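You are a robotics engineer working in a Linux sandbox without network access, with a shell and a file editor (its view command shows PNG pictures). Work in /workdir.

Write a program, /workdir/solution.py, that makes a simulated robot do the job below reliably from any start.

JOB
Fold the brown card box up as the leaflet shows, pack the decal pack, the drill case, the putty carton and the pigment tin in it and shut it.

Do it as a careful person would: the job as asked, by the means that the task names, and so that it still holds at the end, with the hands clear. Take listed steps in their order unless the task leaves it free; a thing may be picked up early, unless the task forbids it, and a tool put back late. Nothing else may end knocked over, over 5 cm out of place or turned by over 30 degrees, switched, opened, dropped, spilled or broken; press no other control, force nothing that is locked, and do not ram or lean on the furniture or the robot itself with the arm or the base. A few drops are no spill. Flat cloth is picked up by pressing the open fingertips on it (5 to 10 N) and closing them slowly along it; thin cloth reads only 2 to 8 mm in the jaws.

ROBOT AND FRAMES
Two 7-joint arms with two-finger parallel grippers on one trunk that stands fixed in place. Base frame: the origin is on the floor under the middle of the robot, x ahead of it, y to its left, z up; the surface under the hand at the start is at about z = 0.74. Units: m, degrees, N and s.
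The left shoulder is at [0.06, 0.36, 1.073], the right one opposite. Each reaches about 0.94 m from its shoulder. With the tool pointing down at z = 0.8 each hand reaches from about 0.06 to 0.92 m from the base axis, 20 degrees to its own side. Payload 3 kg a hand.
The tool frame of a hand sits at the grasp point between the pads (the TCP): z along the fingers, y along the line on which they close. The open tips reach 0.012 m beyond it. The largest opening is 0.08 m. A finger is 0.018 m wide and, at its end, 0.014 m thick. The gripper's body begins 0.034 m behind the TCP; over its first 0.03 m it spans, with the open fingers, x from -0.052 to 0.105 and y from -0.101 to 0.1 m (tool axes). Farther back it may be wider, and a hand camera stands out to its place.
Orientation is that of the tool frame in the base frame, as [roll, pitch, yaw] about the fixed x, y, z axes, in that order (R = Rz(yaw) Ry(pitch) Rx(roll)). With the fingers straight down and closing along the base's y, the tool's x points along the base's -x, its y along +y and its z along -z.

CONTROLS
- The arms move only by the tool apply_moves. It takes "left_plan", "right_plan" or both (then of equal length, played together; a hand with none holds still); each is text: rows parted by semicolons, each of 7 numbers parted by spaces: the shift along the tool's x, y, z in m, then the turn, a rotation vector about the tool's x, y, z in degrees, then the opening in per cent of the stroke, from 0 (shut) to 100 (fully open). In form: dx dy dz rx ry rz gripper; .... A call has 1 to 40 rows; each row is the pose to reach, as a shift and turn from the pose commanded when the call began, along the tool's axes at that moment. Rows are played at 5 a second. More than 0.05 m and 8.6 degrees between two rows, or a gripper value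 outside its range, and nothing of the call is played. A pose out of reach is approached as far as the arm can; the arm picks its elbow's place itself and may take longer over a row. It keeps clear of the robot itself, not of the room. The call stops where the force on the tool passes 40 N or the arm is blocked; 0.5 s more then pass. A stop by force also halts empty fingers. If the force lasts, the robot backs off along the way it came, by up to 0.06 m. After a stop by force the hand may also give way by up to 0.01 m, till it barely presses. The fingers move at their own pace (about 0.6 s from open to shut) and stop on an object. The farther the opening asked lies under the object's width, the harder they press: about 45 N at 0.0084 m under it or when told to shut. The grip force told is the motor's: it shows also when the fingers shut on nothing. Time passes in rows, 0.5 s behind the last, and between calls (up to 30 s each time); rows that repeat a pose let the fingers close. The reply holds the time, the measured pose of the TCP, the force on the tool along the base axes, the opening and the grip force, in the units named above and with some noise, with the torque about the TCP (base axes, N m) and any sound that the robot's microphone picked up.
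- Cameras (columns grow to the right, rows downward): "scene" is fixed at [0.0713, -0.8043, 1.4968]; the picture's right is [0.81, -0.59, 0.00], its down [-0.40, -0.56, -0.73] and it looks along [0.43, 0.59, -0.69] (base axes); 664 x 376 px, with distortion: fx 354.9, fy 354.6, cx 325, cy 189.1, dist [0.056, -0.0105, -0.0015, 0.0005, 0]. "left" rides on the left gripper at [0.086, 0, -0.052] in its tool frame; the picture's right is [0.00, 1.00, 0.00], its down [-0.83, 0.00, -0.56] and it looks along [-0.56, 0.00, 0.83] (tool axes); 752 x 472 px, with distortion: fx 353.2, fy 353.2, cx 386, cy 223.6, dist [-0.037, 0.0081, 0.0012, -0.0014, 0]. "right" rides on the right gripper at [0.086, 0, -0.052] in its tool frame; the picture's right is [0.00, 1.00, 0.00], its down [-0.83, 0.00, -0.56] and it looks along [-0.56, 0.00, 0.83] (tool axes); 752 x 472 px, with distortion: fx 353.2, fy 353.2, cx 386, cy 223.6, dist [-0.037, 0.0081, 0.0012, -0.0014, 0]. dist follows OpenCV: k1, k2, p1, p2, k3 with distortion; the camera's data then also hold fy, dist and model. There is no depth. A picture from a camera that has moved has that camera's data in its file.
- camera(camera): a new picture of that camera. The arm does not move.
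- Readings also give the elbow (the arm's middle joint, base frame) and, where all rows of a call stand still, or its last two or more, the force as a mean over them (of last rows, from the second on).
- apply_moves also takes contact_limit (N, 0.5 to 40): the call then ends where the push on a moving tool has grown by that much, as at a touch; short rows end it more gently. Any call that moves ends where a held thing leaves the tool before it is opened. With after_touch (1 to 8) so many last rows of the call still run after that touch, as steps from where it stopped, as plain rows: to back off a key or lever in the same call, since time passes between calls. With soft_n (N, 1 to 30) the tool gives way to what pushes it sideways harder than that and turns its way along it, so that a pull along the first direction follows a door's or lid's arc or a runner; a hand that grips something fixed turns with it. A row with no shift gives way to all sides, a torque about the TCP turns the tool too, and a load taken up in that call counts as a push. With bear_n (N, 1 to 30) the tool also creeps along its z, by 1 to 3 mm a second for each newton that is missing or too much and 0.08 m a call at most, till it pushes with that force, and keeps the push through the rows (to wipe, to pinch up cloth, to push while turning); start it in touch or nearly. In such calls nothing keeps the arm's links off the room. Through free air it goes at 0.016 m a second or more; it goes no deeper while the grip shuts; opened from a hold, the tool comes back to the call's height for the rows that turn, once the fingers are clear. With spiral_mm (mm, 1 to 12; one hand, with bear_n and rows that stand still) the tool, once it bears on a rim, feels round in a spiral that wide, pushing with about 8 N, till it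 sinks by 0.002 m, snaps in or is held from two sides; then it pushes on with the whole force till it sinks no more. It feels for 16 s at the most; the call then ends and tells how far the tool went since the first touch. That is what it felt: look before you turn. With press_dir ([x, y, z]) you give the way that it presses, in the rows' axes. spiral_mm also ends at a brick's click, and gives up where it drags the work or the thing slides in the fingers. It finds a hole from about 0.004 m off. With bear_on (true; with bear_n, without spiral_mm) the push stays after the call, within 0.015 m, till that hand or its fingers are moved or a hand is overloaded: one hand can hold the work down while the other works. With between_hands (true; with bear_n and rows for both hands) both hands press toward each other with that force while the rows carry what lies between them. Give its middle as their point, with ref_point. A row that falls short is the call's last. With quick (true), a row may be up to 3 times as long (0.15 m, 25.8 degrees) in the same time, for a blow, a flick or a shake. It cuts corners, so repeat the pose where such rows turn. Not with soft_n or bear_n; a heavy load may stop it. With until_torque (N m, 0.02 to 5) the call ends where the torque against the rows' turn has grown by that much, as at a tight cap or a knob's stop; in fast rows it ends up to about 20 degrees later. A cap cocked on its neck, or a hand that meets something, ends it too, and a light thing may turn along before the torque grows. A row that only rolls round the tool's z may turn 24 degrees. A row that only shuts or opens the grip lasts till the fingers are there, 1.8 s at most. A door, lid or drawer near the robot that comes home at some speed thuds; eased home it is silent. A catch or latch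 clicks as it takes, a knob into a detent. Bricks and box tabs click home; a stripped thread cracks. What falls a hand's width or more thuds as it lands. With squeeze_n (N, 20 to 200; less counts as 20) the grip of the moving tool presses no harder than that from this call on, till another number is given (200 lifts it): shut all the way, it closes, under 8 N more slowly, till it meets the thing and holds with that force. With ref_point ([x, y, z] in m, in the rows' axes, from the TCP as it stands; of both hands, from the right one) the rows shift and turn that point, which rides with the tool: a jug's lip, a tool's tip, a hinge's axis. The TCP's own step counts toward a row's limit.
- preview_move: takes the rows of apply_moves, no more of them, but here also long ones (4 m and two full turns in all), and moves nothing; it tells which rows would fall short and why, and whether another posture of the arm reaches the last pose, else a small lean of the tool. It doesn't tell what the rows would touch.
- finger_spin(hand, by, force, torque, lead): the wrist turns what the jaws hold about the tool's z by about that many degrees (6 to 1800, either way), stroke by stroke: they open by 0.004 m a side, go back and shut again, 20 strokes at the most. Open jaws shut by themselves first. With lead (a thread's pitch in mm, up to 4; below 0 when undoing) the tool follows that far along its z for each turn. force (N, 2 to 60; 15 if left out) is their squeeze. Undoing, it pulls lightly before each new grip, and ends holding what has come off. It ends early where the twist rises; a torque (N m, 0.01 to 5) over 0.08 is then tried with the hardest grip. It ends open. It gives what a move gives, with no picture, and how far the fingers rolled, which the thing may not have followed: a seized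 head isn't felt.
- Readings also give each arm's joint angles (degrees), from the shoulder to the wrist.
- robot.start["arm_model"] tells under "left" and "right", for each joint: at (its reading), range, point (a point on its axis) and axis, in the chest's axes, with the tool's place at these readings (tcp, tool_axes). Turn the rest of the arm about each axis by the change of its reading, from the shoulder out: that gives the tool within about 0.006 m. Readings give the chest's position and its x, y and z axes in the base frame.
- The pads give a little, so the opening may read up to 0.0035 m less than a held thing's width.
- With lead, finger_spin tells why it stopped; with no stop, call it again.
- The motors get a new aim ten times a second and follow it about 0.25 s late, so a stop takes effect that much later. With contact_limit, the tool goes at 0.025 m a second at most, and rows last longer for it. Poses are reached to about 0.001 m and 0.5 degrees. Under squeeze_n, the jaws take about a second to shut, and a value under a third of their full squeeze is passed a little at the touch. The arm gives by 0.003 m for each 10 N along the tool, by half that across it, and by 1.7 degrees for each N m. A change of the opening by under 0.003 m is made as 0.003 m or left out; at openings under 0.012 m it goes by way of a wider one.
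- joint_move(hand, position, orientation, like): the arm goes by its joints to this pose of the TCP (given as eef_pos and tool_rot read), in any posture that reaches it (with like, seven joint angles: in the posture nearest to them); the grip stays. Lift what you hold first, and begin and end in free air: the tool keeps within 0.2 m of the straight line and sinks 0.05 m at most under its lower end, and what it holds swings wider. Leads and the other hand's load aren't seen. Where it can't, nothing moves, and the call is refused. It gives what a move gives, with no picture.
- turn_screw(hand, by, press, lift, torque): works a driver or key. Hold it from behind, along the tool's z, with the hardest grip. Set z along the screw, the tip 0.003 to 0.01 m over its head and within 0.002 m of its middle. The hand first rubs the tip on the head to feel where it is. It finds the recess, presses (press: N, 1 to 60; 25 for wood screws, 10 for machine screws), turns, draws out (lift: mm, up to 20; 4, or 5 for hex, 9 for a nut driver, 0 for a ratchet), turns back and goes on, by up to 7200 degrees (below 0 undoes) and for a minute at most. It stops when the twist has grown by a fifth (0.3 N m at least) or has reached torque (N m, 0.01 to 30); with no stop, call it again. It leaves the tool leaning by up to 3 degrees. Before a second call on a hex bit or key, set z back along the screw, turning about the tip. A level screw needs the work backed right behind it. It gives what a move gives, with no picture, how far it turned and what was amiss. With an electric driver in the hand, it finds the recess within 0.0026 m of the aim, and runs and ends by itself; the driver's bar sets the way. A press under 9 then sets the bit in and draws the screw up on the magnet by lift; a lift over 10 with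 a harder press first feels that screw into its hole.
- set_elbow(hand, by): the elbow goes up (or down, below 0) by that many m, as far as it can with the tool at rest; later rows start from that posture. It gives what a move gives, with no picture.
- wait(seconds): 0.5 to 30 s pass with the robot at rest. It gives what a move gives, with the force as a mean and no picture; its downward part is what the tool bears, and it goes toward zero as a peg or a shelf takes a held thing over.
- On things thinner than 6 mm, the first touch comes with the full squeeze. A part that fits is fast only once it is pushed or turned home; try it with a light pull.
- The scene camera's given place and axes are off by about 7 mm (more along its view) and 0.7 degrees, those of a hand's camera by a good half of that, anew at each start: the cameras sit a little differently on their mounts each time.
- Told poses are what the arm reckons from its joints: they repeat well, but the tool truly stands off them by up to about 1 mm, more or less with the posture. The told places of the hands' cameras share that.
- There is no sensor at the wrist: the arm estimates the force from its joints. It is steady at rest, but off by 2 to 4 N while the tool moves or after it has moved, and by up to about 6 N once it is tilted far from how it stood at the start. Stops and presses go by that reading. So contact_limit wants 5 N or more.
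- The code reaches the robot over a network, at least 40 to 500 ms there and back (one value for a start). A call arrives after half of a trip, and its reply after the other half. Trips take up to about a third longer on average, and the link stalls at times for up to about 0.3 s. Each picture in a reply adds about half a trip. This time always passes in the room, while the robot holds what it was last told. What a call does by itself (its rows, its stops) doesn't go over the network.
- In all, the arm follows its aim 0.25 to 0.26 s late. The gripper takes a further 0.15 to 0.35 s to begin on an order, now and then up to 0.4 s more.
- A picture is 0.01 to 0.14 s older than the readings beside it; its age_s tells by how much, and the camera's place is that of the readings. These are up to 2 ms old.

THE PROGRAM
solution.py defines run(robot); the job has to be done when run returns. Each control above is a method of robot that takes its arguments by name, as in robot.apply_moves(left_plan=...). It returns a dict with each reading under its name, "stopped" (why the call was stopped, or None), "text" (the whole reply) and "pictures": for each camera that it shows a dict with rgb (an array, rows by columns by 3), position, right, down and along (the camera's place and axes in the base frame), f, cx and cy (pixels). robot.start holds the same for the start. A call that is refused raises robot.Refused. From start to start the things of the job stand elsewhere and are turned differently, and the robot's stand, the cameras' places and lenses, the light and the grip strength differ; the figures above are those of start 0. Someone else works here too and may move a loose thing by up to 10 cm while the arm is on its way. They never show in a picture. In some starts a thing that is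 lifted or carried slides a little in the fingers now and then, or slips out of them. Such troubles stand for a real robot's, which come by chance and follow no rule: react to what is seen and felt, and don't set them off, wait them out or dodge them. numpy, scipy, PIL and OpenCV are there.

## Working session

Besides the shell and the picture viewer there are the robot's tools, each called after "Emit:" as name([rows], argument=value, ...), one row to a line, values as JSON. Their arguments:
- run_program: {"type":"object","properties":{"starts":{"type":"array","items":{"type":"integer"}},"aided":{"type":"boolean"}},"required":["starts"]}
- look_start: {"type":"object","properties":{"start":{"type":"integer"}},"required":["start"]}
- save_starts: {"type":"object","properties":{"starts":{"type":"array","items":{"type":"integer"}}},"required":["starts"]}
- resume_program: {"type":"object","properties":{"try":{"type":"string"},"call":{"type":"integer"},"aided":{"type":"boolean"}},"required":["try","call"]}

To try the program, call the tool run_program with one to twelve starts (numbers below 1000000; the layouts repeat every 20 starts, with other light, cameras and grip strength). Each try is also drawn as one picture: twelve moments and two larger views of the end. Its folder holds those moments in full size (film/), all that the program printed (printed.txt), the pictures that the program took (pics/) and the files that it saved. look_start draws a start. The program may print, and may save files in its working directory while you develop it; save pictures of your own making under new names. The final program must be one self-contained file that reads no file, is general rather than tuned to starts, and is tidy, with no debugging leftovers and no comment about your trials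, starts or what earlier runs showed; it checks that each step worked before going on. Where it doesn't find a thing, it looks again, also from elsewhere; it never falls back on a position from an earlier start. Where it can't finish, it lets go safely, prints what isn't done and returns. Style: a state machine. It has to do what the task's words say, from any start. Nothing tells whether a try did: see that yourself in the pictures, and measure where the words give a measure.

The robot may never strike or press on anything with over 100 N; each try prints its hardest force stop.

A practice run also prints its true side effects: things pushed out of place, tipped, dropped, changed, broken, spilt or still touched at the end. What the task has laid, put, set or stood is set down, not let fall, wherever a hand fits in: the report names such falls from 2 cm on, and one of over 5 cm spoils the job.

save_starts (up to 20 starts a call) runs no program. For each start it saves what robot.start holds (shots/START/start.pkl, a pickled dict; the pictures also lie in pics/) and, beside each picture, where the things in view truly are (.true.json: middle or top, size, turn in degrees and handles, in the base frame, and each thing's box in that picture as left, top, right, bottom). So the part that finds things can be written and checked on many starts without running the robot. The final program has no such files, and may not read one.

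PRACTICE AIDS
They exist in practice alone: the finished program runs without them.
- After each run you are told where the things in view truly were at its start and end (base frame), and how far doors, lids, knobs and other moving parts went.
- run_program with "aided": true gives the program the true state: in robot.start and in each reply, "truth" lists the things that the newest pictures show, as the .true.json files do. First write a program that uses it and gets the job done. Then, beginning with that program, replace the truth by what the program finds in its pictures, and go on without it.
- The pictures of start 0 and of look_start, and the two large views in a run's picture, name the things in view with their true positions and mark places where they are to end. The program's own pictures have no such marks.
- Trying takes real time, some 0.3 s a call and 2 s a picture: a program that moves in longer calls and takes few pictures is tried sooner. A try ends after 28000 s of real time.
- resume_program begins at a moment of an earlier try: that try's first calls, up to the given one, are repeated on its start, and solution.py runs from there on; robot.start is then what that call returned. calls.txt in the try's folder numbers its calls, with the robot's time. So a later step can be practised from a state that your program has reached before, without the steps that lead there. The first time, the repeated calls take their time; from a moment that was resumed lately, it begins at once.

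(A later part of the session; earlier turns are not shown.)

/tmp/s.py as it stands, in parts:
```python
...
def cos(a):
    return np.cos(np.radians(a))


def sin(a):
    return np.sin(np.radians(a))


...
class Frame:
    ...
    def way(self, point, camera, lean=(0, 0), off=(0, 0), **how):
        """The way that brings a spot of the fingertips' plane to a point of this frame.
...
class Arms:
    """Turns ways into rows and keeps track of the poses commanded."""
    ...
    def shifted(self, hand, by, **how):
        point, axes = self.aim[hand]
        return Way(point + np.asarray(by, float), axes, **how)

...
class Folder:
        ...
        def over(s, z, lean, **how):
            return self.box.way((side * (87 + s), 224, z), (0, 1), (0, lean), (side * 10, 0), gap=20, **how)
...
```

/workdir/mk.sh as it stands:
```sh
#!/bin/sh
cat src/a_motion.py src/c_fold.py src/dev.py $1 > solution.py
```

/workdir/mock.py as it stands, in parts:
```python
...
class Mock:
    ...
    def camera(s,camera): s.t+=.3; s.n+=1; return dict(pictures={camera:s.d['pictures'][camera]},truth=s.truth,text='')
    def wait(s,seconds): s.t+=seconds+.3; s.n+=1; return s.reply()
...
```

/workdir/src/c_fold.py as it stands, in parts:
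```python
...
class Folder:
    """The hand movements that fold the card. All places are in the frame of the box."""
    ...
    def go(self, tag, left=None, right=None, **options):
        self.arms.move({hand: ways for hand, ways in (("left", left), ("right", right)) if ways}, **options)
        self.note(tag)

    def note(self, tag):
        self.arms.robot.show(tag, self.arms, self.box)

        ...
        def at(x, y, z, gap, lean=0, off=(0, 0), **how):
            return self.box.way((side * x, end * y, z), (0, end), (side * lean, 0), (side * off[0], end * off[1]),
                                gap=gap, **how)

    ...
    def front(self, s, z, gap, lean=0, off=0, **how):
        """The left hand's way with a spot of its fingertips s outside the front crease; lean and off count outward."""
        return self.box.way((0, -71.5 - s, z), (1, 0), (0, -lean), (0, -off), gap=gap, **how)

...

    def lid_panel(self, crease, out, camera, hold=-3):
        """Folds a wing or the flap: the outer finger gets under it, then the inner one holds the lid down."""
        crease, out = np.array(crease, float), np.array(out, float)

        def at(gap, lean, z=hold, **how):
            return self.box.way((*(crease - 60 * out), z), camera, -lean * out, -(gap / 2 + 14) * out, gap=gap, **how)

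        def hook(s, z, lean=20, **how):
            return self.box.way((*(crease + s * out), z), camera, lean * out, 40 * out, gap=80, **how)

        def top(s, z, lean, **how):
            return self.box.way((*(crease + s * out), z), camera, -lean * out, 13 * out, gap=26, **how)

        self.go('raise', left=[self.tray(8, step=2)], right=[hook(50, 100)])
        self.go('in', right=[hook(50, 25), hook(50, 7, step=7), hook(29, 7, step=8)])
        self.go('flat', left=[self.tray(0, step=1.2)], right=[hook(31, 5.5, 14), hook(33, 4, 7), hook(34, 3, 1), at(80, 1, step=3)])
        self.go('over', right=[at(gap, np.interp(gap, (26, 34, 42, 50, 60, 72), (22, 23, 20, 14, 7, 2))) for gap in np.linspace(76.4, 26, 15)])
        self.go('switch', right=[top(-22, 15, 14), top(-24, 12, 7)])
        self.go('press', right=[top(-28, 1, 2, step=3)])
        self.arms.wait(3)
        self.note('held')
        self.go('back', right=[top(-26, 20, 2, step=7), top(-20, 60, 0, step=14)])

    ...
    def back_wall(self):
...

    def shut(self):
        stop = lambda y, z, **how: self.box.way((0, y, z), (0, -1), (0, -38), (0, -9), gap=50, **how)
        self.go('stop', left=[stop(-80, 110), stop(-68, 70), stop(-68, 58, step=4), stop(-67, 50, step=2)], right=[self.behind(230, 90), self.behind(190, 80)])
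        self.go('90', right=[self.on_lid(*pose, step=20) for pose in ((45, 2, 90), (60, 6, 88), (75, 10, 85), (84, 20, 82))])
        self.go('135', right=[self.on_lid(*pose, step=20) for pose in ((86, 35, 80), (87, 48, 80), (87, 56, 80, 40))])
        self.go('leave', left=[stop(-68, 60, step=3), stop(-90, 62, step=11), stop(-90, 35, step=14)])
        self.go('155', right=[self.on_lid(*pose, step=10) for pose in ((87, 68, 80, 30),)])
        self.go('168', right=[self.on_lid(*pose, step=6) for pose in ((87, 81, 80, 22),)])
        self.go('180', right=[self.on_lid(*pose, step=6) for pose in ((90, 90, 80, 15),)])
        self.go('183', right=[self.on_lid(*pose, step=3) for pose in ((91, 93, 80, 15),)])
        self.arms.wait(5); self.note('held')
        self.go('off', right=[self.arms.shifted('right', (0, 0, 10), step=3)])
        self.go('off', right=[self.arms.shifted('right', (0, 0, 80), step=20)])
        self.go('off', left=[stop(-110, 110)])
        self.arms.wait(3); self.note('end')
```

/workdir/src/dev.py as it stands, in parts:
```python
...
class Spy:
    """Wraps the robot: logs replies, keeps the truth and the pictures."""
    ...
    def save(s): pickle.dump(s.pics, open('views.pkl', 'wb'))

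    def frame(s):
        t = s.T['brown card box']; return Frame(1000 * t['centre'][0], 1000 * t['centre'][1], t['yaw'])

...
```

View /workdir/v/a.png

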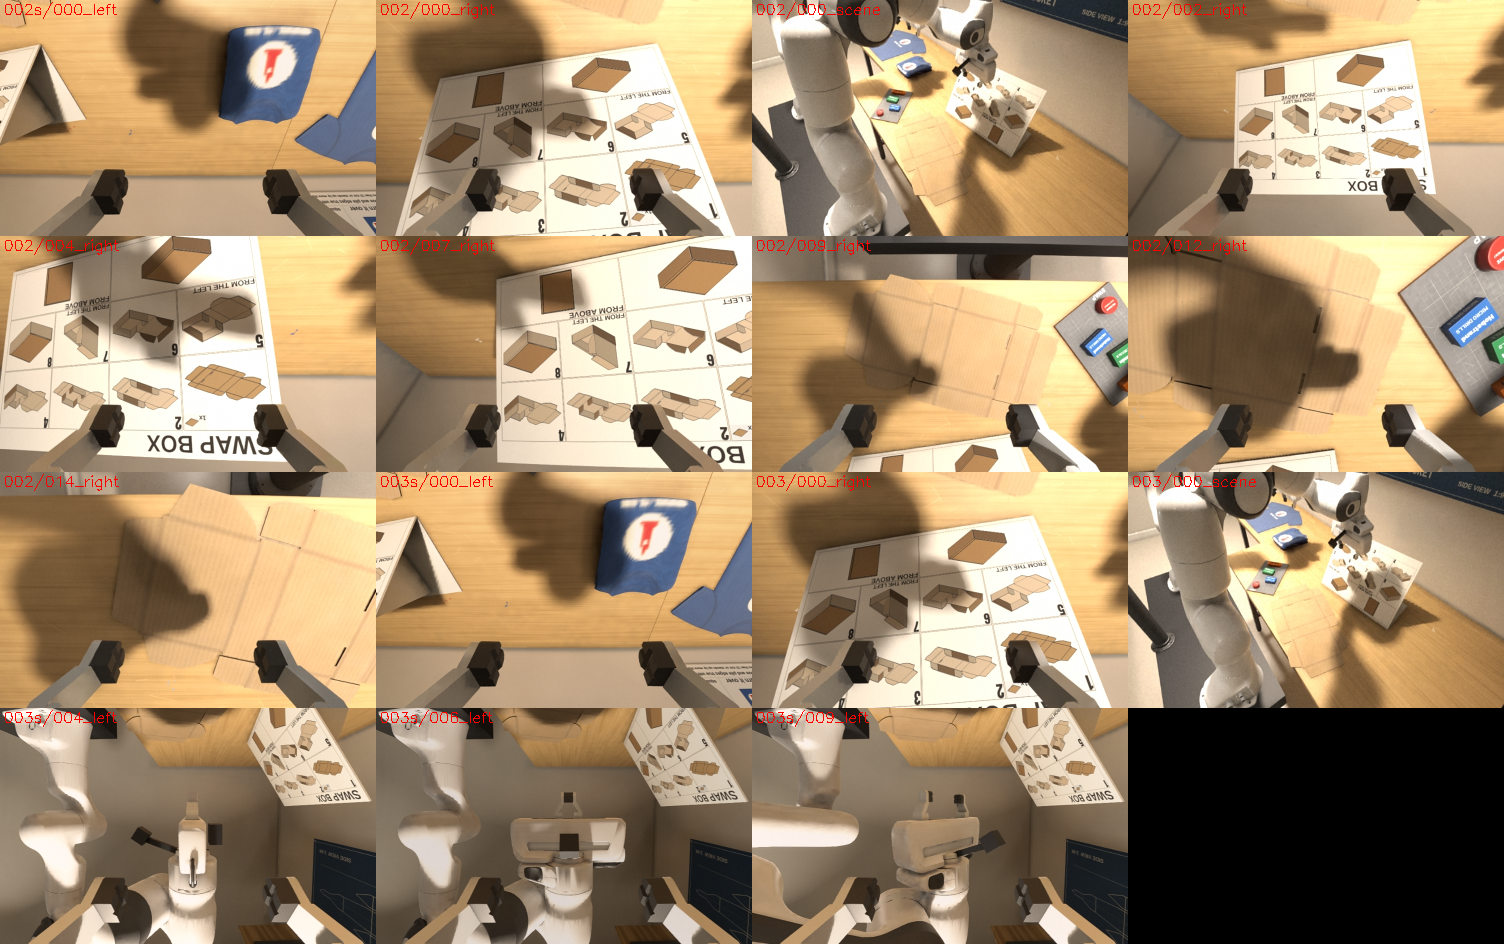

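```bash
cd /workdir; python3 - <<'E'
import cv2,glob,numpy as np
a=cv2.imread('runs/002_start0/pics/007_right.png')[::-1,::-1]
b=cv2.imread('runs/002_start0/pics/004_right.png')[::-1,::-1]
a=cv2.resize(a[130:472,0:520],None,fx=2.8,fy=2.8,interpolation=cv2.INTER_CUBIC)
cv2.imwrite('v/a.png',a)
E
```

```text
(no output)
```

View /workdir/v/a.png

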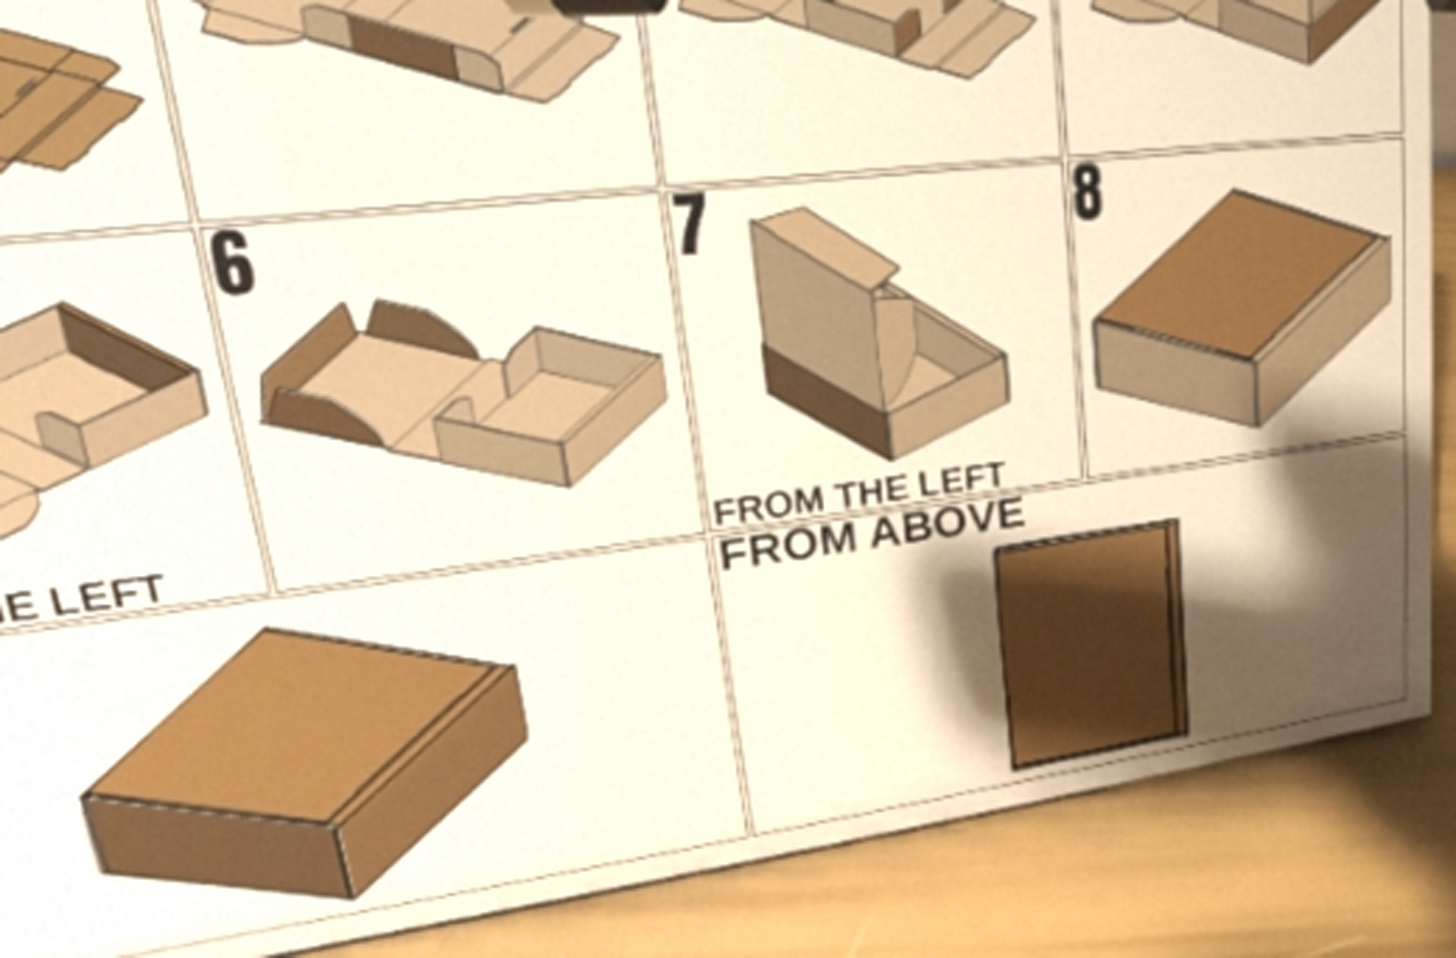

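```bash
cd /workdir; cat runs/049_start13/printed.txt | cut -c1-170; cat mock.py | head -60; cat pair.py | head -40
```

```text
#1 191s start l[0 -69 36] g9/31 F[-1 1 0] r[-54 214 59] g26/0 F[-3 0 0] S+=89 S-=89 eb+=92 eb-=94 ef+=90 F=90 T=81 I=100 w+=99 w-=100 | box [0 0 2] 0.0 lid [-1 192 1]
#2 194s raise l[0 -73 36] g9/31 F[-1 1 3] r[0 270 114] g80/0 F[-3 -1 -1] B=-2 | box [1 0 11] 0.0 8 lid [0 190 31]
#3 197s in r[0 249 22] g80/0 F[-2 0 -1] L=-1 | box [1 0 11] 0.0 7 lid [0 190 30]
#4 199s flat l[0 -69 36] g9/31 F[1 -2 2] r[-1 251 8] g80/0 F[-2 1 4] B=0 L=3 fl=25 | box [0 0 2] 0.0 lid [-1 191 5]
#5 203s over r[0 224 16] g27/2 F[-2 3 0] L=-0 fl=140 | box [0 -1 2] 0.0 lid [-1 191 1]
#6 204s switch r[-1 221 12] g27/0 F[0 0 2] fl=156 | box [0 1 1] 0.0 lid [-1 192 1]
#7 205s press l[0 -68 36] g9/31 F[2 -1 7] r[-1 218 6] g27/2 F[-1 3 12] fl=172 | box [0 1 1] 0.0 lid [-1 192 1]
#8 209s held l[0 -68 36] g9/31 F[0 0 2] | box [0 0 2] 0.0 lid [-1 192 1]
#9 211s back r[0 224 60] g26/0 F[-2 0 -1] fl=100 | box [0 1 1] 0.0 lid [-1 193 1]
#11 215s aside r[0 297 65] g30/0 F[-2 1 0] | box [0 1 2] 0.0 lid [-2 193 2]
#12 217s raise l[1 -80 35] g9/31 F[1 3 1] B=-2 | box [1 -4 25] 0.0 20 lid [1 177 87]
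#13 218s under r[0 216 66] g30/0 F[-3 4 1] B=-0 fl=102 | box [1 -5 25] 0.0 19 lid [0 175 87]
#14 221s lower l[0 -68 36] g9/31 F[-1 1 4] r[0 215 64] g30/0 F[-2 1 -1] F=90 B=20 L=11 fl=100 | box [0 2 4] 0.0 2 lid [-1 178 63]
#15 223s 90 r[0 116 138] g30/0 F[-3 3 0] B=68 L=10 | box [1 2 4] 0.0 2 lid [1 104 121]
#16 225s root r[0 78 58] g30/0 F[-2 5 1] T=80 I=101 B=91 L=4 | box [1 0 2] 0.0 1 lid [1 65 123]
#17 228s held | box [1 0 2] 0.0 1 lid [1 65 122]
#18 231s back r[0 237 84] g30/0 F[-2 -1 0] B=41 L=0 | box [1 1 2] 0.0 lid [0 162 81]
#20 231s end | box [1 1 2] 0.0 lid [0 162 81]
import sys,pickle,runpy,json,numpy as np,kin
from scipy.spatial.transform import Rotation as Rot
class Mock:
    class Refused(Exception): pass
    def __init__(s,start,box=None):
        d=pickle.load(open(f'shots/{start}/start.pkl','rb')); s.d=d
        s.truth=list(pickle.load(open('layouts.pkl','rb'))[start].values())
        if box:
            for t in s.truth:
                if t['name']=='brown card box': t['centre']=[box[0],box[1],.741]; t['yaw']=box[2]
        s.q={h:np.array(d[h+'_joint angles']) for h in('left','right')}
        s.p={h:(np.array(d[h+'_eef_pos']),Rot.from_euler('xyz',d[h+'_tool_rot'],degrees=True).as_matrix()) for h in s.q}
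        s.g={h:.08 for h in s.q}; s.t=0; s.n=0; s.log=[]
        s.start=s.reply(); s.start['pictures']=d['pictures']
    def reply(s):
        r=dict(stopped=None,text='',time_s=s.t,truth=s.truth)
        for h in s.q:
            r[h+'_eef_pos']=s.p[h][0]; r[h+'_tool_rot']=Rot.from_matrix(s.p[h][1]).as_euler('xyz',degrees=True)
            r[h+'_finger_gap']=s.g[h]; r[h+'_ft_force']=np.zeros(3); r[h+'_joint angles']=s.q[h]; r[h+'_finger_force']=0
        return r
    def camera(s,camera): s.t+=.3; s.n+=1; return dict(pictures={camera:s.d['pictures'][camera]},truth=s.truth,text='')
    def wait(s,seconds): s.t+=seconds+.3; s.n+=1; return s.reply()
    def apply_moves(s,**a):
        s.n+=1
        rows={h:np.array([[float(v) for v in r.split()] for r in a[h+'_plan'].split(';')]) for h in s.q if h+'_plan' in a}
        p0=dict(s.p); n=len(next(iter(rows.values()))); err=0; hh=lk=9; 
        for i in range(n):
            for h in rows:
                r=rows[h][i]; p=p0[h][0]+p0[h][1]@r[:3]; R=p0[h][1]@Rot.from_rotvec(r[3:6],degrees=True).as_matrix()
                assert np.linalg.norm(p-s.p[h][0])<.0501 and Rot.from_matrix(R.T@s.p[h][1]).magnitude()<np.radians(8.6)
                s.p[h]=(p,R); s.g[h]=r[6]*.0008
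                s.q[h],e=kin.ik(h,p,R,s.q[h],it=20); err=max(err,e)
            A,ta=kin.spheres('left',s.q['left'],s.g['left']); B,tb=kin.spheres('right',s.q['right'],s.g['right'])
            d=np.linalg.norm(A[:,None,:3]-B[None,:,:3],axis=2)-A[:,3,None]-B[None,:,3]
            ha=np.array([t[0]>=6 for t in ta]); hb=np.array([t[0]>=6 for t in tb]); m=ha[:,None]&hb[None]
            hh=min(hh,d[m].min()); lk=min(lk,d[~m].min())
        s.t+=n*.2+.8
        lim=min(min((s.q[h]-kin.LO).min(),(kin.HI-s.q[h]).min()) for h in rows)
        s.log.append((s.n,n,err*1000,hh*1000,lk*1000,lim))
        if err>.001 or hh<.02 or lk<.045 or lim<3: print('  MOCK call %d rows %d ik %.0f hand %.0f link %.0f limit %.0f'%s.log[-1],[(h[0],s.q[h].round(0)) for h in rows] if err>.001 or lim<3 else '')
        return s.reply()
if __name__=='__main__':
    m=Mock(int(sys.argv[1]),[float(a) for a in sys.argv[2:5]] or None)
    g=runpy.run_path('solution.py'); g['Spy'].show=lambda s,tag,*a,**k: print('#%d %.0fs %s'%(s.n,m.t,tag),end='; '); g['Spy'].save=lambda s:0
    g['run'](m); print('time',m.t)
import runpy,numpy as np,kin,sys
G=runpy.run_path('solution.py'); Frame=G['Frame']
Q0={'left':[11,7,6,112,0,61,17],'right':[5,8,2,117,0,55,8]}
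def solve(h,w):
    q=np.array(Q0[h],float); p0,R0=kin.fk(h,q)
    from scipy.spatial.transform import Rotation as Rot
    v=Rot.from_matrix(R0.T@w.axes).as_rotvec()
    for t in np.linspace(0.2,1,5): q,e=kin.ik(h,p0+(w.point/1000-p0)*t,R0@Rot.from_rotvec(v*t).as_matrix(),q,it=25)
    return q,e
def check(wl,wr,tag=''):
    ql,el=solve('left',wl); qr,er=solve('right',wr)
    A,ta=kin.spheres('left',ql,(wl.gap or 0)/1000); B,tb=kin.spheres('right',qr,(wr.gap or 0)/1000)
    d=np.linalg.norm(A[:,None,:3]-B[None,:,:3],axis=2)-A[:,3,None]-B[None,:,3]
    m=np.array([t[0]>=6 for t in ta])[:,None]&np.array([t[0]>=6 for t in tb])[None]
    o=tag+' ik %.0f %.0f'%(el*1000,er*1000)
    for nm,mm in(('hand',m),('link',~m)):
        dd=np.where(mm,d,9); i,j=np.unravel_index(dd.argmin(),d.shape); o+=' %s %.0f %s %s'%(nm,dd[i,j]*1000,ta[i],tb[j])
    print(o,ql.round(0),qr.round(0))
```

```bash
cd /workdir; python3 - <<'E'
s=open('src/c_fold.py').read()
s=s.replace("def lid_panel(self, crease, out, camera, hold=-3):","def lid_panel(self, crease, out, camera, hold=-3, flat=True):")
s=s.replace("""        self.go('over', right=[at(gap, np.interp(gap, (26, 34, 42, 50, 60, 72), (22, 23, 20, 14, 7, 2))) for gap in np.linspace(76.4, 26, 15)])
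""","""        over = [at(gap, np.interp(gap, (26, 34, 42, 50, 60, 72), (22, 23, 20, 14, 7, 2))) for gap in np.linspace(76.4, 26, 15)]
        if not flat:
            self.go('over', right=over[:8] + [at(51.2, 13, rest=2)])
            self.go('back', right=[at(64, 6), at(78, 2, rest=2), at(78, 0, 70, step=16)])
            return
        self.go('over', right=over)
""")
i=s.index("    def shut(self):")
s=s[:i]+'''    def astride(self, wall, lid, reach, lean=45, **how):
        """The right hand's way with its front finger on the lid's outer face and its rear finger behind the back wall."""
        whole = wall + lid
        off = 1.5 + 7 * abs(sin(whole + lean))
        y = 71.5 + 53.5 * cos(wall) + reach * cos(whole) + off * sin(whole)
        z = 1.5 + 53.5 * sin(wall) + reach * sin(whole) - off * cos(whole)
        return self.box.way((0, y, z), (1, 0), (0, lean), (0, -47), gap=80, **how)

    def ahead(self, y, z, **how):
        """The left hand's way with the upper edge of its fingertips at (y, z)."""
        return self.box.way((0, y, z), (0, -1), (0, -38), (0, -9), gap=50, **how)

    def on_flap(self, lid, flap, reach=23, **how):
        whole = 90 + lid + flap
        return self.ahead(71.5 + 132 * cos(90 + lid) + reach * cos(whole) + 1.5 * sin(whole),
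                          55 + 132 * sin(90 + lid) + reach * sin(whole) - 1.5 * cos(whole), **how)

    def shut(self):
        stop = self.ahead
        self.go('stop', left=[stop(-80, 110), stop(-68, 70), stop(-68, 58, step=4), stop(-67, 50, step=2)], right=[self.astride(38, 0, 190), self.astride(38, 0, 122)])
        self.go('90', right=[self.astride(*pose, step=20) for pose in ((45, 2, 118), (60, 6, 108), (75, 10, 96), (84, 20, 85))])
        self.go('132', right=[self.astride(*pose, step=20) for pose in ((86, 35, 76), (87, 45, 72))])
        self.go('leave', left=[stop(-68, 60, step=3), stop(-115, 62, step=16), stop(-125, 120, step=30)])
        self.go('150', right=[self.astride(*pose, step=10) for pose in ((90, 60, 70),)])
        self.go('touch', left=[stop(-75, 135), self.on_flap(60, 60, step=8)])
        self.go('bend', left=[self.on_flap(60, a) for a in (70, 80, 90, 98, 106)])
        self.go('bend', left=[self.on_flap(60, 112, rest=1)])
        self.go('lower', left=[self.on_flap(a, 112) for a in (63, 66, 69)], right=[self.astride(90, a, r, l) for a, r, l in ((63, 70.5, 43), (66, 71, 41), (69, 72, 38))])
        self.go('lower', left=[self.on_flap(a, 110) for a in (71, 73)], right=[self.astride(90, a, r, l) for a, r, l in ((71, 72.5, 36), (73, 73, 35))])
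        self.go('leave', left=[stop(-66, 72, step=3), stop(-90, 76, step=10)])
        self.go('180', right=[self.astride(90, a, r, l, step=4) for a, r, l in ((80, 78, 27), (90, 82, 17))])
        self.go('183', right=[self.astride(90, a, r, l, step=2) for a, r, l in ((94, 82, 15),)])
        self.arms.wait(4); self.note('held')
        self.go('off', right=[self.arms.shifted('right', (0, 0, 10), step=3)])
        self.go('off', right=[self.arms.shifted('right', (0, 0, 80), step=20)], left=[stop(-110, 110)])
        self.arms.wait(10); self.note('end')
'''
open('src/c_fold.py','w').write(s)
E
cat > e16.py <<'E'
def run(robot):
    spy=Spy(robot); arms=Arms(spy); f=Folder(arms); go=f.go
    try:
        spy.camera(camera='right'); f.box=spy.frame(); f.note('start'); arms.asked['left']=0
        f.lid_panel((0,257),(0,1),(1,0),4.5,False); spy.camera(camera='right')
        f.back_wall()
        go('free',left=[f.front(-3.6,36,36,rest=2),f.front(-3.6,110,36),f.front(60,130,36)],right=[f.astride(38,0,190)])
        spy.camera(camera='left'); f.box=spy.frame()
        f.shut(); spy.camera(camera='right'); spy.camera(camera='left')
        f.note('end')
    except Trouble as e: print(e); f.note('trouble'); spy.camera(camera='right')
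    spy.save()
E
./mk.sh e16.py; python3 mock.py 13
```

```text
#1 0s start; #6 44s raise; #7 46s in; #8 48s flat; #9 51s over; #10 54s back; #12 58s aside; #13 60s raise; #14 62s under; #15 64s lower; #16 66s 90; #17 68s root; #18 72s held; #19 75s back; #20 78s free; #22 83s stop; #23 86s 90; #24 87s 132; #25 90s leave; #26 91s 150; #27 93s touch; #28 95s bend; #29 96s bend; #30 98s lower; #31 99s lower; #32 101s leave; #33 103s 180; #34 104s 183; #35 108s held; #36 110s off; #37 112s off; #38 122s end; #40 122s end; time 122.39999999999999
```

```bash
cd /workdir; sed -i 's/right=\[f.astride(38,0,190)\])/right=[f.behind(310,120),f.astride(34,0,210)])/' e16.py; sed -i 's/right=\[self.astride(38, 0, 190), self.astride(38, 0, 122)\])/right=[self.astride(34, 0, 122), self.astride(38, 0, 122)])/' src/c_fold.py; ./mk.sh e16.py; python3 mock.py 13 | grep -c MOCK
```

```text
0
```

Emit:
resume_program(try="runs/048_start13", call=77, aided=true)

```text
start 13: the program ran to its end; ended at 272 s after 36 calls; force stops 0; side effects: swap box flap is still touched; picture: runs/052_start13/film.png
truly, at the start (base frame, m): brown card box middle [0.528, -0.108, 0.741], turned -176.0 degrees; decal pack middle [0.511, 0.215, 0.756], turned -90.0 degrees; brown card box inside top [0.528, -0.11, 0.743], turned -176.0 degrees; drill case middle [0.451, 0.171, 0.756], turned -81.0 degrees; putty carton middle [0.58, 0.21, 0.757], turned -83.0 degrees; pigment tin middle [0.391, 0.232, 0.757], turned -86.0 degrees; supplies board middle [0.488, 0.204, 0.744], turned -86.0 degrees; brown card box left side middle [0.646, -0.099, 0.741], turned to -0.0 degrees (shut 90.0, open 0.0); box leaflet middle [0.838, -0.03, 0.873], turned -86.0 degrees; brown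 card box left back ear middle [0.653, -0.196, 0.741], turned to 0.0 degrees (shut 90.0, open 0.0); brown card box back wall middle [0.536, -0.206, 0.741], turned to -0.0 degrees (shut 90.0, open 0.0); brown card box left front ear middle [0.638, -0.001, 0.741], turned to -0.0 degrees (shut 90.0, open 0.0); brown card box left lid wing middle [0.65, -0.293, 0.741], turned to 0.0 degrees (shut 90.0, open 0.0); brown card box inner wall middle [0.516, 0.049, 0.741], turned to -0.0 degrees (shut 90.0, open 0.0); brown card box front wall middle [0.52, -0.01, 0.741], turned to -0.0 degrees (shut 90.0, open 0.0); brown card box lid middle [0.543, -0.299, 0.741], turned to 0.0 degrees (shut 90.0, open 0.0)
truly, at the end (base frame, m): brown card box middle [0.518, 0.052, 0.741], turned -176.0 degrees; decal pack middle [0.511, 0.215, 0.756], turned -90.0 degrees; drill case middle [0.451, 0.171, 0.756], turned -81.0 degrees; pigment tin middle [0.391, 0.232, 0.757], turned -86.0 degrees; brown card box lid middle [0.526, -0.063, 0.851], turned to 15.6 degrees (shut 90.0, open 0.0); brown card box left lid wing middle [0.608, -0.039, 0.86], turned to 99.3 degrees (shut 90.0, open 0.0); brown card box right lid wing middle [0.441, -0.051, 0.86], turned to 99.3 degrees (shut 90.0, open 0.0); brown card box lid flap middle [0.527, -0.071, 0.936], turned to 39.8 degrees (shut 90.0, open 0.0); brown card box back wall middle [0.524, -0.033, 0.764], turned to 59.4 degrees (shut 90.0, open 0.0); brown card box left back ear middle [0.585, -0.009, 0.769], turned to 93.9 degrees (shut 90.0, open 0.0); brown card box right back ear middle [0.46, -0.019, 0.769], turned to 92.6 degrees (shut 90.0, open 0.0); brown card box wall top middle [0.513, 0.121, 0.795], turned to 83.3 degrees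 (shut 90.0, open 0.0); brown card box left side middle [0.609, 0.059, 0.768], turned to 88.9 degrees (shut 90.0, open 0.0); brown card box right side middle [0.426, 0.046, 0.768], turned to 88.9 degrees (shut 90.0, open 0.0); brown card box inner wall middle [0.513, 0.117, 0.769], turned to 95.9 degrees (shut 90.0, open 0.0); brown card box front wall middle [0.512, 0.124, 0.768], turned to 89.5 degrees (shut 90.0, open 0.0)
truly, parts that move: brown card box left side turns from 90 (shut) to 0 (open) degrees: -0 at the start, -0 to 88.9 on the way, 88.9 at the end; brown card box left back ear turns from 90 (shut) to 0 (open) degrees: 0 at the start, 0 to 94 on the way, 93.9 at the end; brown card box back wall turns from 90 (shut) to 0 (open) degrees: -0 at the start, -2.5 to 90.6 on the way, 59.4 at the end; brown card box left front ear turns from 90 (shut) to 0 (open) degrees: -0 at the start, -0 to -0 on the way, -0 at the end; brown card box left lid wing turns from 90 (shut) to 0 (open) degrees: 0 at the start, 0 to 100.1 on the way, 99.3 at the end; brown card box inner wall turns from 90 (shut) to 0 (open) degrees: -0 at the start, -0 to 100.2 on the way, 95.9 at the end; brown card box front wall turns from 90 (shut) to 0 (open) degrees: -0 at the start, -0 to 90.5 on the way, 89.5 at the end; brown card box lid turns from 90 (shut) to 0 (open) degrees: 0 at the start, -1.2 to 33.2 on the way, 15.6 at the end
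1 193 2]
#8 208s aside r[0 297 64] g30/0 F[-1 0 0] | box [0 2 1] 0.0 lid [-1 193 1]
#9 210s raise l[1 -80 35] g9/31 F[0 2 2] F=90 B=-2 | box [1 -4 25] 0.0 19 lid [1 177 86]
#10 212s under l[0 -82 35] g9/30 F[-2 -1 1] r[-1 217 65] g30/0 F[-2 5 2] B=7 L=8 | box [1 -6 24] 0.0 19 lid [1 165 107]
#11 214s lower l[0 -67 36] g9/31 F[2 0 5] r[0 215 65] g30/0 F[-2 1 -1] B=30 L=12 | box [1 2 3] 0.0 2 lid [1 167 79]
#12 216s 90 r[0 117 144] g30/0 F[-2 1 0] B=68 L=10 | box [1 2 3] 0.0 2 lid [0 104 120]
#13 218s root r[0 76 65] g30/0 F[-1 8 1] F=90 B=91 L=8 | box [0 0 3] 0.0 1 lid [0 59 123]
#14 222s held l[-1 -69 36] g9/31 F[2 -3 5] | box [0 0 3] 0.0 1 lid [0 59 123]
#15 224s back l[0 -67 36] g9/31 F[2 0 6] r[0 237 84] g30/0 F[-3 1 0] F=90 B=41 L=0 | box [0 1 1] 0.0 lid [0 162 81]
#16 228s free l[1 -131 129] g36/0 F[-1 2 2] r[0 328 109] g80/0 F[-2 0 0] T=80 | box [1 1 1] 0.0 lid [0 162 81]
#18 233s stop l[1 -58 58] g50/0 F[-1 3 7] r[0 249 71] g80/0 F[-1 -1 1] ef+=90 T=83 I=96 | box [0 -1 4] 0.0 2 lid [-1 159 86]
#19 236s 90 l[0 -59 55] g50/0 F[-2 1 0] r[0 95 106] g80/0 F[-2 1 -1] B=60 L=2 | box [0 -95 2] 0.0 lid [-1 34 106]
#20 237s 132 r[0 62 77] g80/0 F[-2 -2 0] B=71 L=5 | box [0 -95 2] 0.0 lid [0 11 116]
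#21 240s leave l[1 -118 125] g50/0 F[0 3 -1] B=59 L=2 | box [0 -131 1] 0.0 lid [0 -1 106]
#22 241s 150 r[0 46 60] g80/0 F[-1 0 1] B=54 | box [1 -164 1] 0.0 lid [0 -25 100]
#23 243s touch l[1 -56 116] g50/0 F[-1 2 0] | box [1 -164 1] 0.0 lid [0 -24 99]
#24 245s bend l[0 -42 104] g50/0 F[-1 1 0] | box [1 -164 1] 0.0 lid [0 -24 99]
#25 246s bend l[1 -40 103] g50/0 F[-1 1 0] | box [1 -164 1] 0.0 lid [0 -24 99]
#26 247s lower l[0 -47 86] g50/0 F[-1 -1 5] r[-1 45 57] g80/0 F[-3 6 1] B=50 L=14 w-=98 | box [1 -164 1] 0.0 lid [0 -29 102]
#27 248s lower l[-1 -49 76] g50/0 F[-1 -1 2] r[-1 44 56] g80/0 F[-2 6 4] B=37 L=33 w+=100 | box [1 -164 1] 0.0 lid [0 -28 96]
#28 250s leave l[1 -82 82] g50/0 F[-1 2 -2] r[0 42 54] g80/0 F[-2 0 -1] B=51 L=16 w+=99 | box [1 -164 2] 0.0 lid [1 -33 104]
#29 252s 180 r[0 35 46] g80/0 F[-3 -1 1] B=60 | box [1 -164 1] 0.0 lid [0 -51 112]
#30 253s 183 r[0 35 42] g80/0 F[-3 0 2] | box [1 -164 1] 0.0 lid [0 -52 113]
#31 258s held | box [1 -164 2] 0.0 lid [0 -52 113]
#32 259s off r[0 35 51] g80/0 F[-2 0 -1] | box [1 -164 3] 0.0 1 lid [0 -53 116]
#33 260s off l[0 -102 114] g50/0 F[0 2 -1] r[0 36 132] g80/0 F[-3 1 2] | box [1 -164 1] 0.0 lid [1 -49 112]
#34 271s end | box [1 -164 1] 0.0 lid [1 -49 111]
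#36 271s end | box [1 -164 1] 0.0 lid [1 -49 111]
```

```bash
cd /workdir; head -8 runs/052_start13/printed.txt | cut -c1-150; python3 - <<'E'
s=open('src/c_fold.py').read()
s=s.replace('''    def ahead(self, y, z, **how):
        """The left hand's way with the upper edge of its fingertips at (y, z)."""
        return self.box.way((0, y, z), (0, -1), (0, -38), (0, -9), gap=50, **how)''','''    def ahead(self, y, z, off=0, **how):
        """The left hand's way that leans out over the front wall, its fingertips at (y, z)."""
        return self.box.way((0, y, z), (0, -1), (0, -38), (0, off), gap=50, **how)''')
s=s.replace("- 1.5 * cos(whole), **how)\n\n    def shut","- 1.5 * cos(whole), 9, **how)\n\n    def shut")
s=s.replace("left=[stop(-80, 110), stop(-68, 70), stop(-68, 58, step=4), stop(-67, 50, step=2)]","left=[stop(-80, 110), stop(-72, 72), stop(-72, 59, step=5), stop(-71, 49, step=2)]")
s=s.replace("left=[stop(-68, 60, step=3), stop(-115, 62, step=16), stop(-125, 120, step=30)]","left=[stop(-73, 59, step=4), stop(-115, 62, step=16), stop(-125, 120, step=30)]")
s=s.replace("left=[stop(-75, 135), self.on_flap","left=[stop(-82, 130), self.on_flap")
s=s.replace("left=[stop(-66, 72, step=3), stop(-90, 76, step=10)]","left=[stop(-73, 68, step=3), stop(-97, 72, step=10)]")
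open('src/c_fold.py','w').write(s)
E
cat > e17.py <<'E'
def run(robot):
    spy=Spy(robot); arms=Arms(spy); f=Folder(arms); go=f.go
    try:
        spy.camera(camera='left'); f.box=spy.frame(); f.note('start')
        f.shut(); spy.camera(camera='right'); spy.camera(camera='left')
        f.note('end')
    except Trouble as e: print(e); f.note('trouble'); spy.camera(camera='right')
    spy.save()
E
./mk.sh e17.py; python3 mock.py 13 | grep MOCK; sed -n 90,96p runs/052_start13/calls.txt | cut -c1-80
```

```text
#1 191s start l[0 -69 36] g9/31 F[-1 1 0] r[-54 214 59] g26/0 F[-3 0 0] S+=89 S-=89 eb+=92 eb-=94 F=90 T=81 I=100 w+=99 w-=100 | box [0 0 2] 0.0 lid [
#2 194s raise l[0 -73 36] g9/31 F[-1 1 2] r[0 270 114] g80/0 F[-3 -1 -1] B=-2 L=-1 | box [1 0 11] 0.0 8 lid [0 190 31]
#3 197s in r[-1 249 21] g80/0 F[-2 0 -1] | box [1 0 11] 0.0 8 lid [0 190 30]
#4 199s flat l[0 -69 36] g9/31 F[-1 -3 1] r[-1 252 8] g80/0 F[-2 1 4] B=-0 L=3 fl=25 | box [0 0 2] 0.0 lid [-2 191 5]
#5 201s over r[0 240 15] g51/0 F[-1 7 3] F=90 fl=80 | box [0 -2 2] 0.0 lid [-1 190 4]
#6 204s back l[0 -68 36] g9/31 F[0 1 2] r[-1 250 70] g78/0 F[-1 -2 0] L=-0 fl=40 | box [0 1 2] 0.0 lid [-1 193 2]
#8 208s aside r[0 297 64] g30/0 F[-1 0 0] | box [0 2 1] 0.0 lid [-1 193 1]
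#9 210s raise l[1 -80 35] g9/31 F[0 2 2] F=90 B=-2 | box [1 -4 25] 0.0 19 lid [1 177 86]
90 217.9 s apply_moves
91 221.6 s wait
92 224.5 s apply_moves
93 227.8 s apply_moves
94 227.9 s camera
95 232.9 s apply_moves
96 235.8 s apply_moves
```

Emit:
resume_program(try="runs/052_start13", call=93, aided=true)

```text
start 13: the program ran to its end; ended at 242 s after 8 calls; force stops 1, the hardest at 40 N; side effects: swap box lid is still touched; swap box flap is still touched; picture: runs/053_start13/film.png
truly, at the start (base frame, m): brown card box middle [0.528, -0.108, 0.741], turned -176.0 degrees; decal pack middle [0.511, 0.215, 0.756], turned -90.0 degrees; brown card box inside top [0.528, -0.11, 0.743], turned -176.0 degrees; drill case middle [0.451, 0.171, 0.756], turned -81.0 degrees; putty carton middle [0.58, 0.21, 0.757], turned -83.0 degrees; pigment tin middle [0.391, 0.232, 0.757], turned -86.0 degrees; supplies board middle [0.488, 0.204, 0.744], turned -86.0 degrees; brown card box left side middle [0.646, -0.099, 0.741], turned to -0.0 degrees (shut 90.0, open 0.0); box leaflet middle [0.838, -0.03, 0.873], turned -86.0 degrees; brown card box left back ear middle [0.653, -0.196, 0.741], turned to 0.0 degrees (shut 90.0, open 0.0); brown card box back wall middle [0.536, -0.206, 0.741], turned to -0.0 degrees (shut 90.0, open 0.0); brown card box left front ear middle [0.638, -0.001, 0.741], turned to -0.0 degrees (shut 90.0, open 0.0); brown card box left lid wing middle [0.65, -0.293, 0.741], turned to 0.0 degrees (shut 90.0, open 0.0); brown card box inner wall middle [0.516, 0.049, 0.741], turned to -0.0 degrees (shut 90.0, open 0.0); brown card box front wall middle [0.52, -0.01, 0.741], turned to -0.0 degrees (shut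 90.0, open 0.0); brown card box lid middle [0.543, -0.299, 0.741], turned to 0.0 degrees (shut 90.0, open 0.0)
truly, at the end (base frame, m): brown card box middle [0.53, -0.106, 0.741], turned -176.0 degrees; decal pack middle [0.511, 0.215, 0.756], turned -90.0 degrees; brown card box inside top [0.53, -0.107, 0.743], turned -176.0 degrees; drill case middle [0.451, 0.171, 0.756], turned -81.0 degrees; putty carton middle [0.58, 0.21, 0.757], turned -83.0 degrees; pigment tin middle [0.391, 0.232, 0.757], turned -86.0 degrees; brown card box lid flap middle [0.526, -0.047, 0.869], turned to 43.6 degrees (shut 90.0, open 0.0); brown card box back wall middle [0.535, -0.177, 0.768], turned to 90.6 degrees (shut 90.0, open 0.0); brown card box lid middle [0.531, -0.122, 0.833], turned to 53.7 degrees (shut 90.0, open 0.0); brown card box right back ear middle [0.472, -0.177, 0.769], turned to 92.9 degrees (shut 90.0, open 0.0); brown card box left back ear middle [0.597, -0.167, 0.769], turned to 94.0 degrees (shut 90.0, open 0.0); brown card box wall top middle [0.525, -0.037, 0.795], turned to 79.9 degrees (shut 90.0, open 0.0); brown card box right lid wing middle [0.447, -0.114, 0.819], turned to 99.3 degrees (shut 90.0, open 0.0); brown card box left lid wing middle [0.614, -0.102, 0.819], turned to 99.5 degrees (shut 90.0, open 0.0); brown card box inner wall middle [0.525, -0.041, 0.77], turned to 99.2 degrees (shut 90.0, open 0.0); brown card box front wall middle [0.525, -0.034, 0.768], turned to 89.6 degrees (shut 90.0, open 0.0)
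truly, parts that move: brown card box left side turns from 90 (shut) to 0 (open) degrees: -0 at the start, -0 to 88.9 on the way, 88.8 at the end; brown card box left back ear turns from 90 (shut) to 0 (open) degrees: 0 at the start, 0 to 94 on the way, 94 at the end; brown card box back wall turns from 90 (shut) to 0 (open) degrees: -0 at the start, -2.5 to 90.6 on the way, 90.6 at the end; brown card box left front ear turns from 90 (shut) to 0 (open) degrees: -0 at the start, -0 to -0 on the way, -0 at the end; brown card box left lid wing turns from 90 (shut) to 0 (open) degrees: 0 at the start, 0 to 100.1 on the way, 99.5 at the end; brown card box inner wall turns from 90 (shut) to 0 (open) degrees: -0 at the start, -0 to 100.2 on the way, 99.2 at the end; brown card box front wall turns from 90 (shut) to 0 (open) degrees: -0 at the start, -0 to 90.5 on the way, 89.6 at the end; brown card box lid turns from 90 (shut) to 0 (open) degrees: 0 at the start, -1.2 to 55.7 on the way, 53.7 at the end
#1 228s start l[0 -132 130] g36/0 F[-1 2 2] r[-2 327 109] g80/0 F[-2 0 0] S+=89 S-=89 ef+=90 F=90 T=80 I=99 w+=99 w-=100 fl=40 | box [0 0 1] 0.0 lid [-1 161 81]
#2 233s stop l[0 -71 56] g50/0 F[2 -2 18] r[0 249 71] g80/0 F[-2 0 0] | box [0 -1 1] 0.0 lid [-1 159 82]
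#3 236s 90 r[0 96 107] g80/0 F[-2 2 1] eb+=93 B=91 L=9 | box [0 -1 2] 0.0 lid [-1 60 120]
#4 237s 132 r[0 62 78] g80/0 F[-2 0 3] eb-=94 L=38 | box [-1 -1 1] 0.0 lid [-1 29 107]
#5 240s leave l[0 -125 119] g50/0 F[0 2 -1] | box [0 -2 1] 0.0 lid [-1 28 107]
#6 241s 150 r[0 47 61] g80/0 F[-2 1 2] L=56 | box [0 -5 1] 0.0 lid [0 11 91]
   >> 7 ['stopped in row 3 (right hand): the force on the tool passed its limit at 40 N (the readings are from after the stop); the commanded pose is now the measured one']
a move ended early: stopped in row 3 (right hand): the force on the tool passed its limit at 40 N (the readings are from after the stop); the commanded pose is now the measured one
#7 242s trouble l[1 -87 128] g50/0 F[-1 0 0] L=54 fl=43 | box [0 -6 1] 0.0 lid [0 11 93]
```

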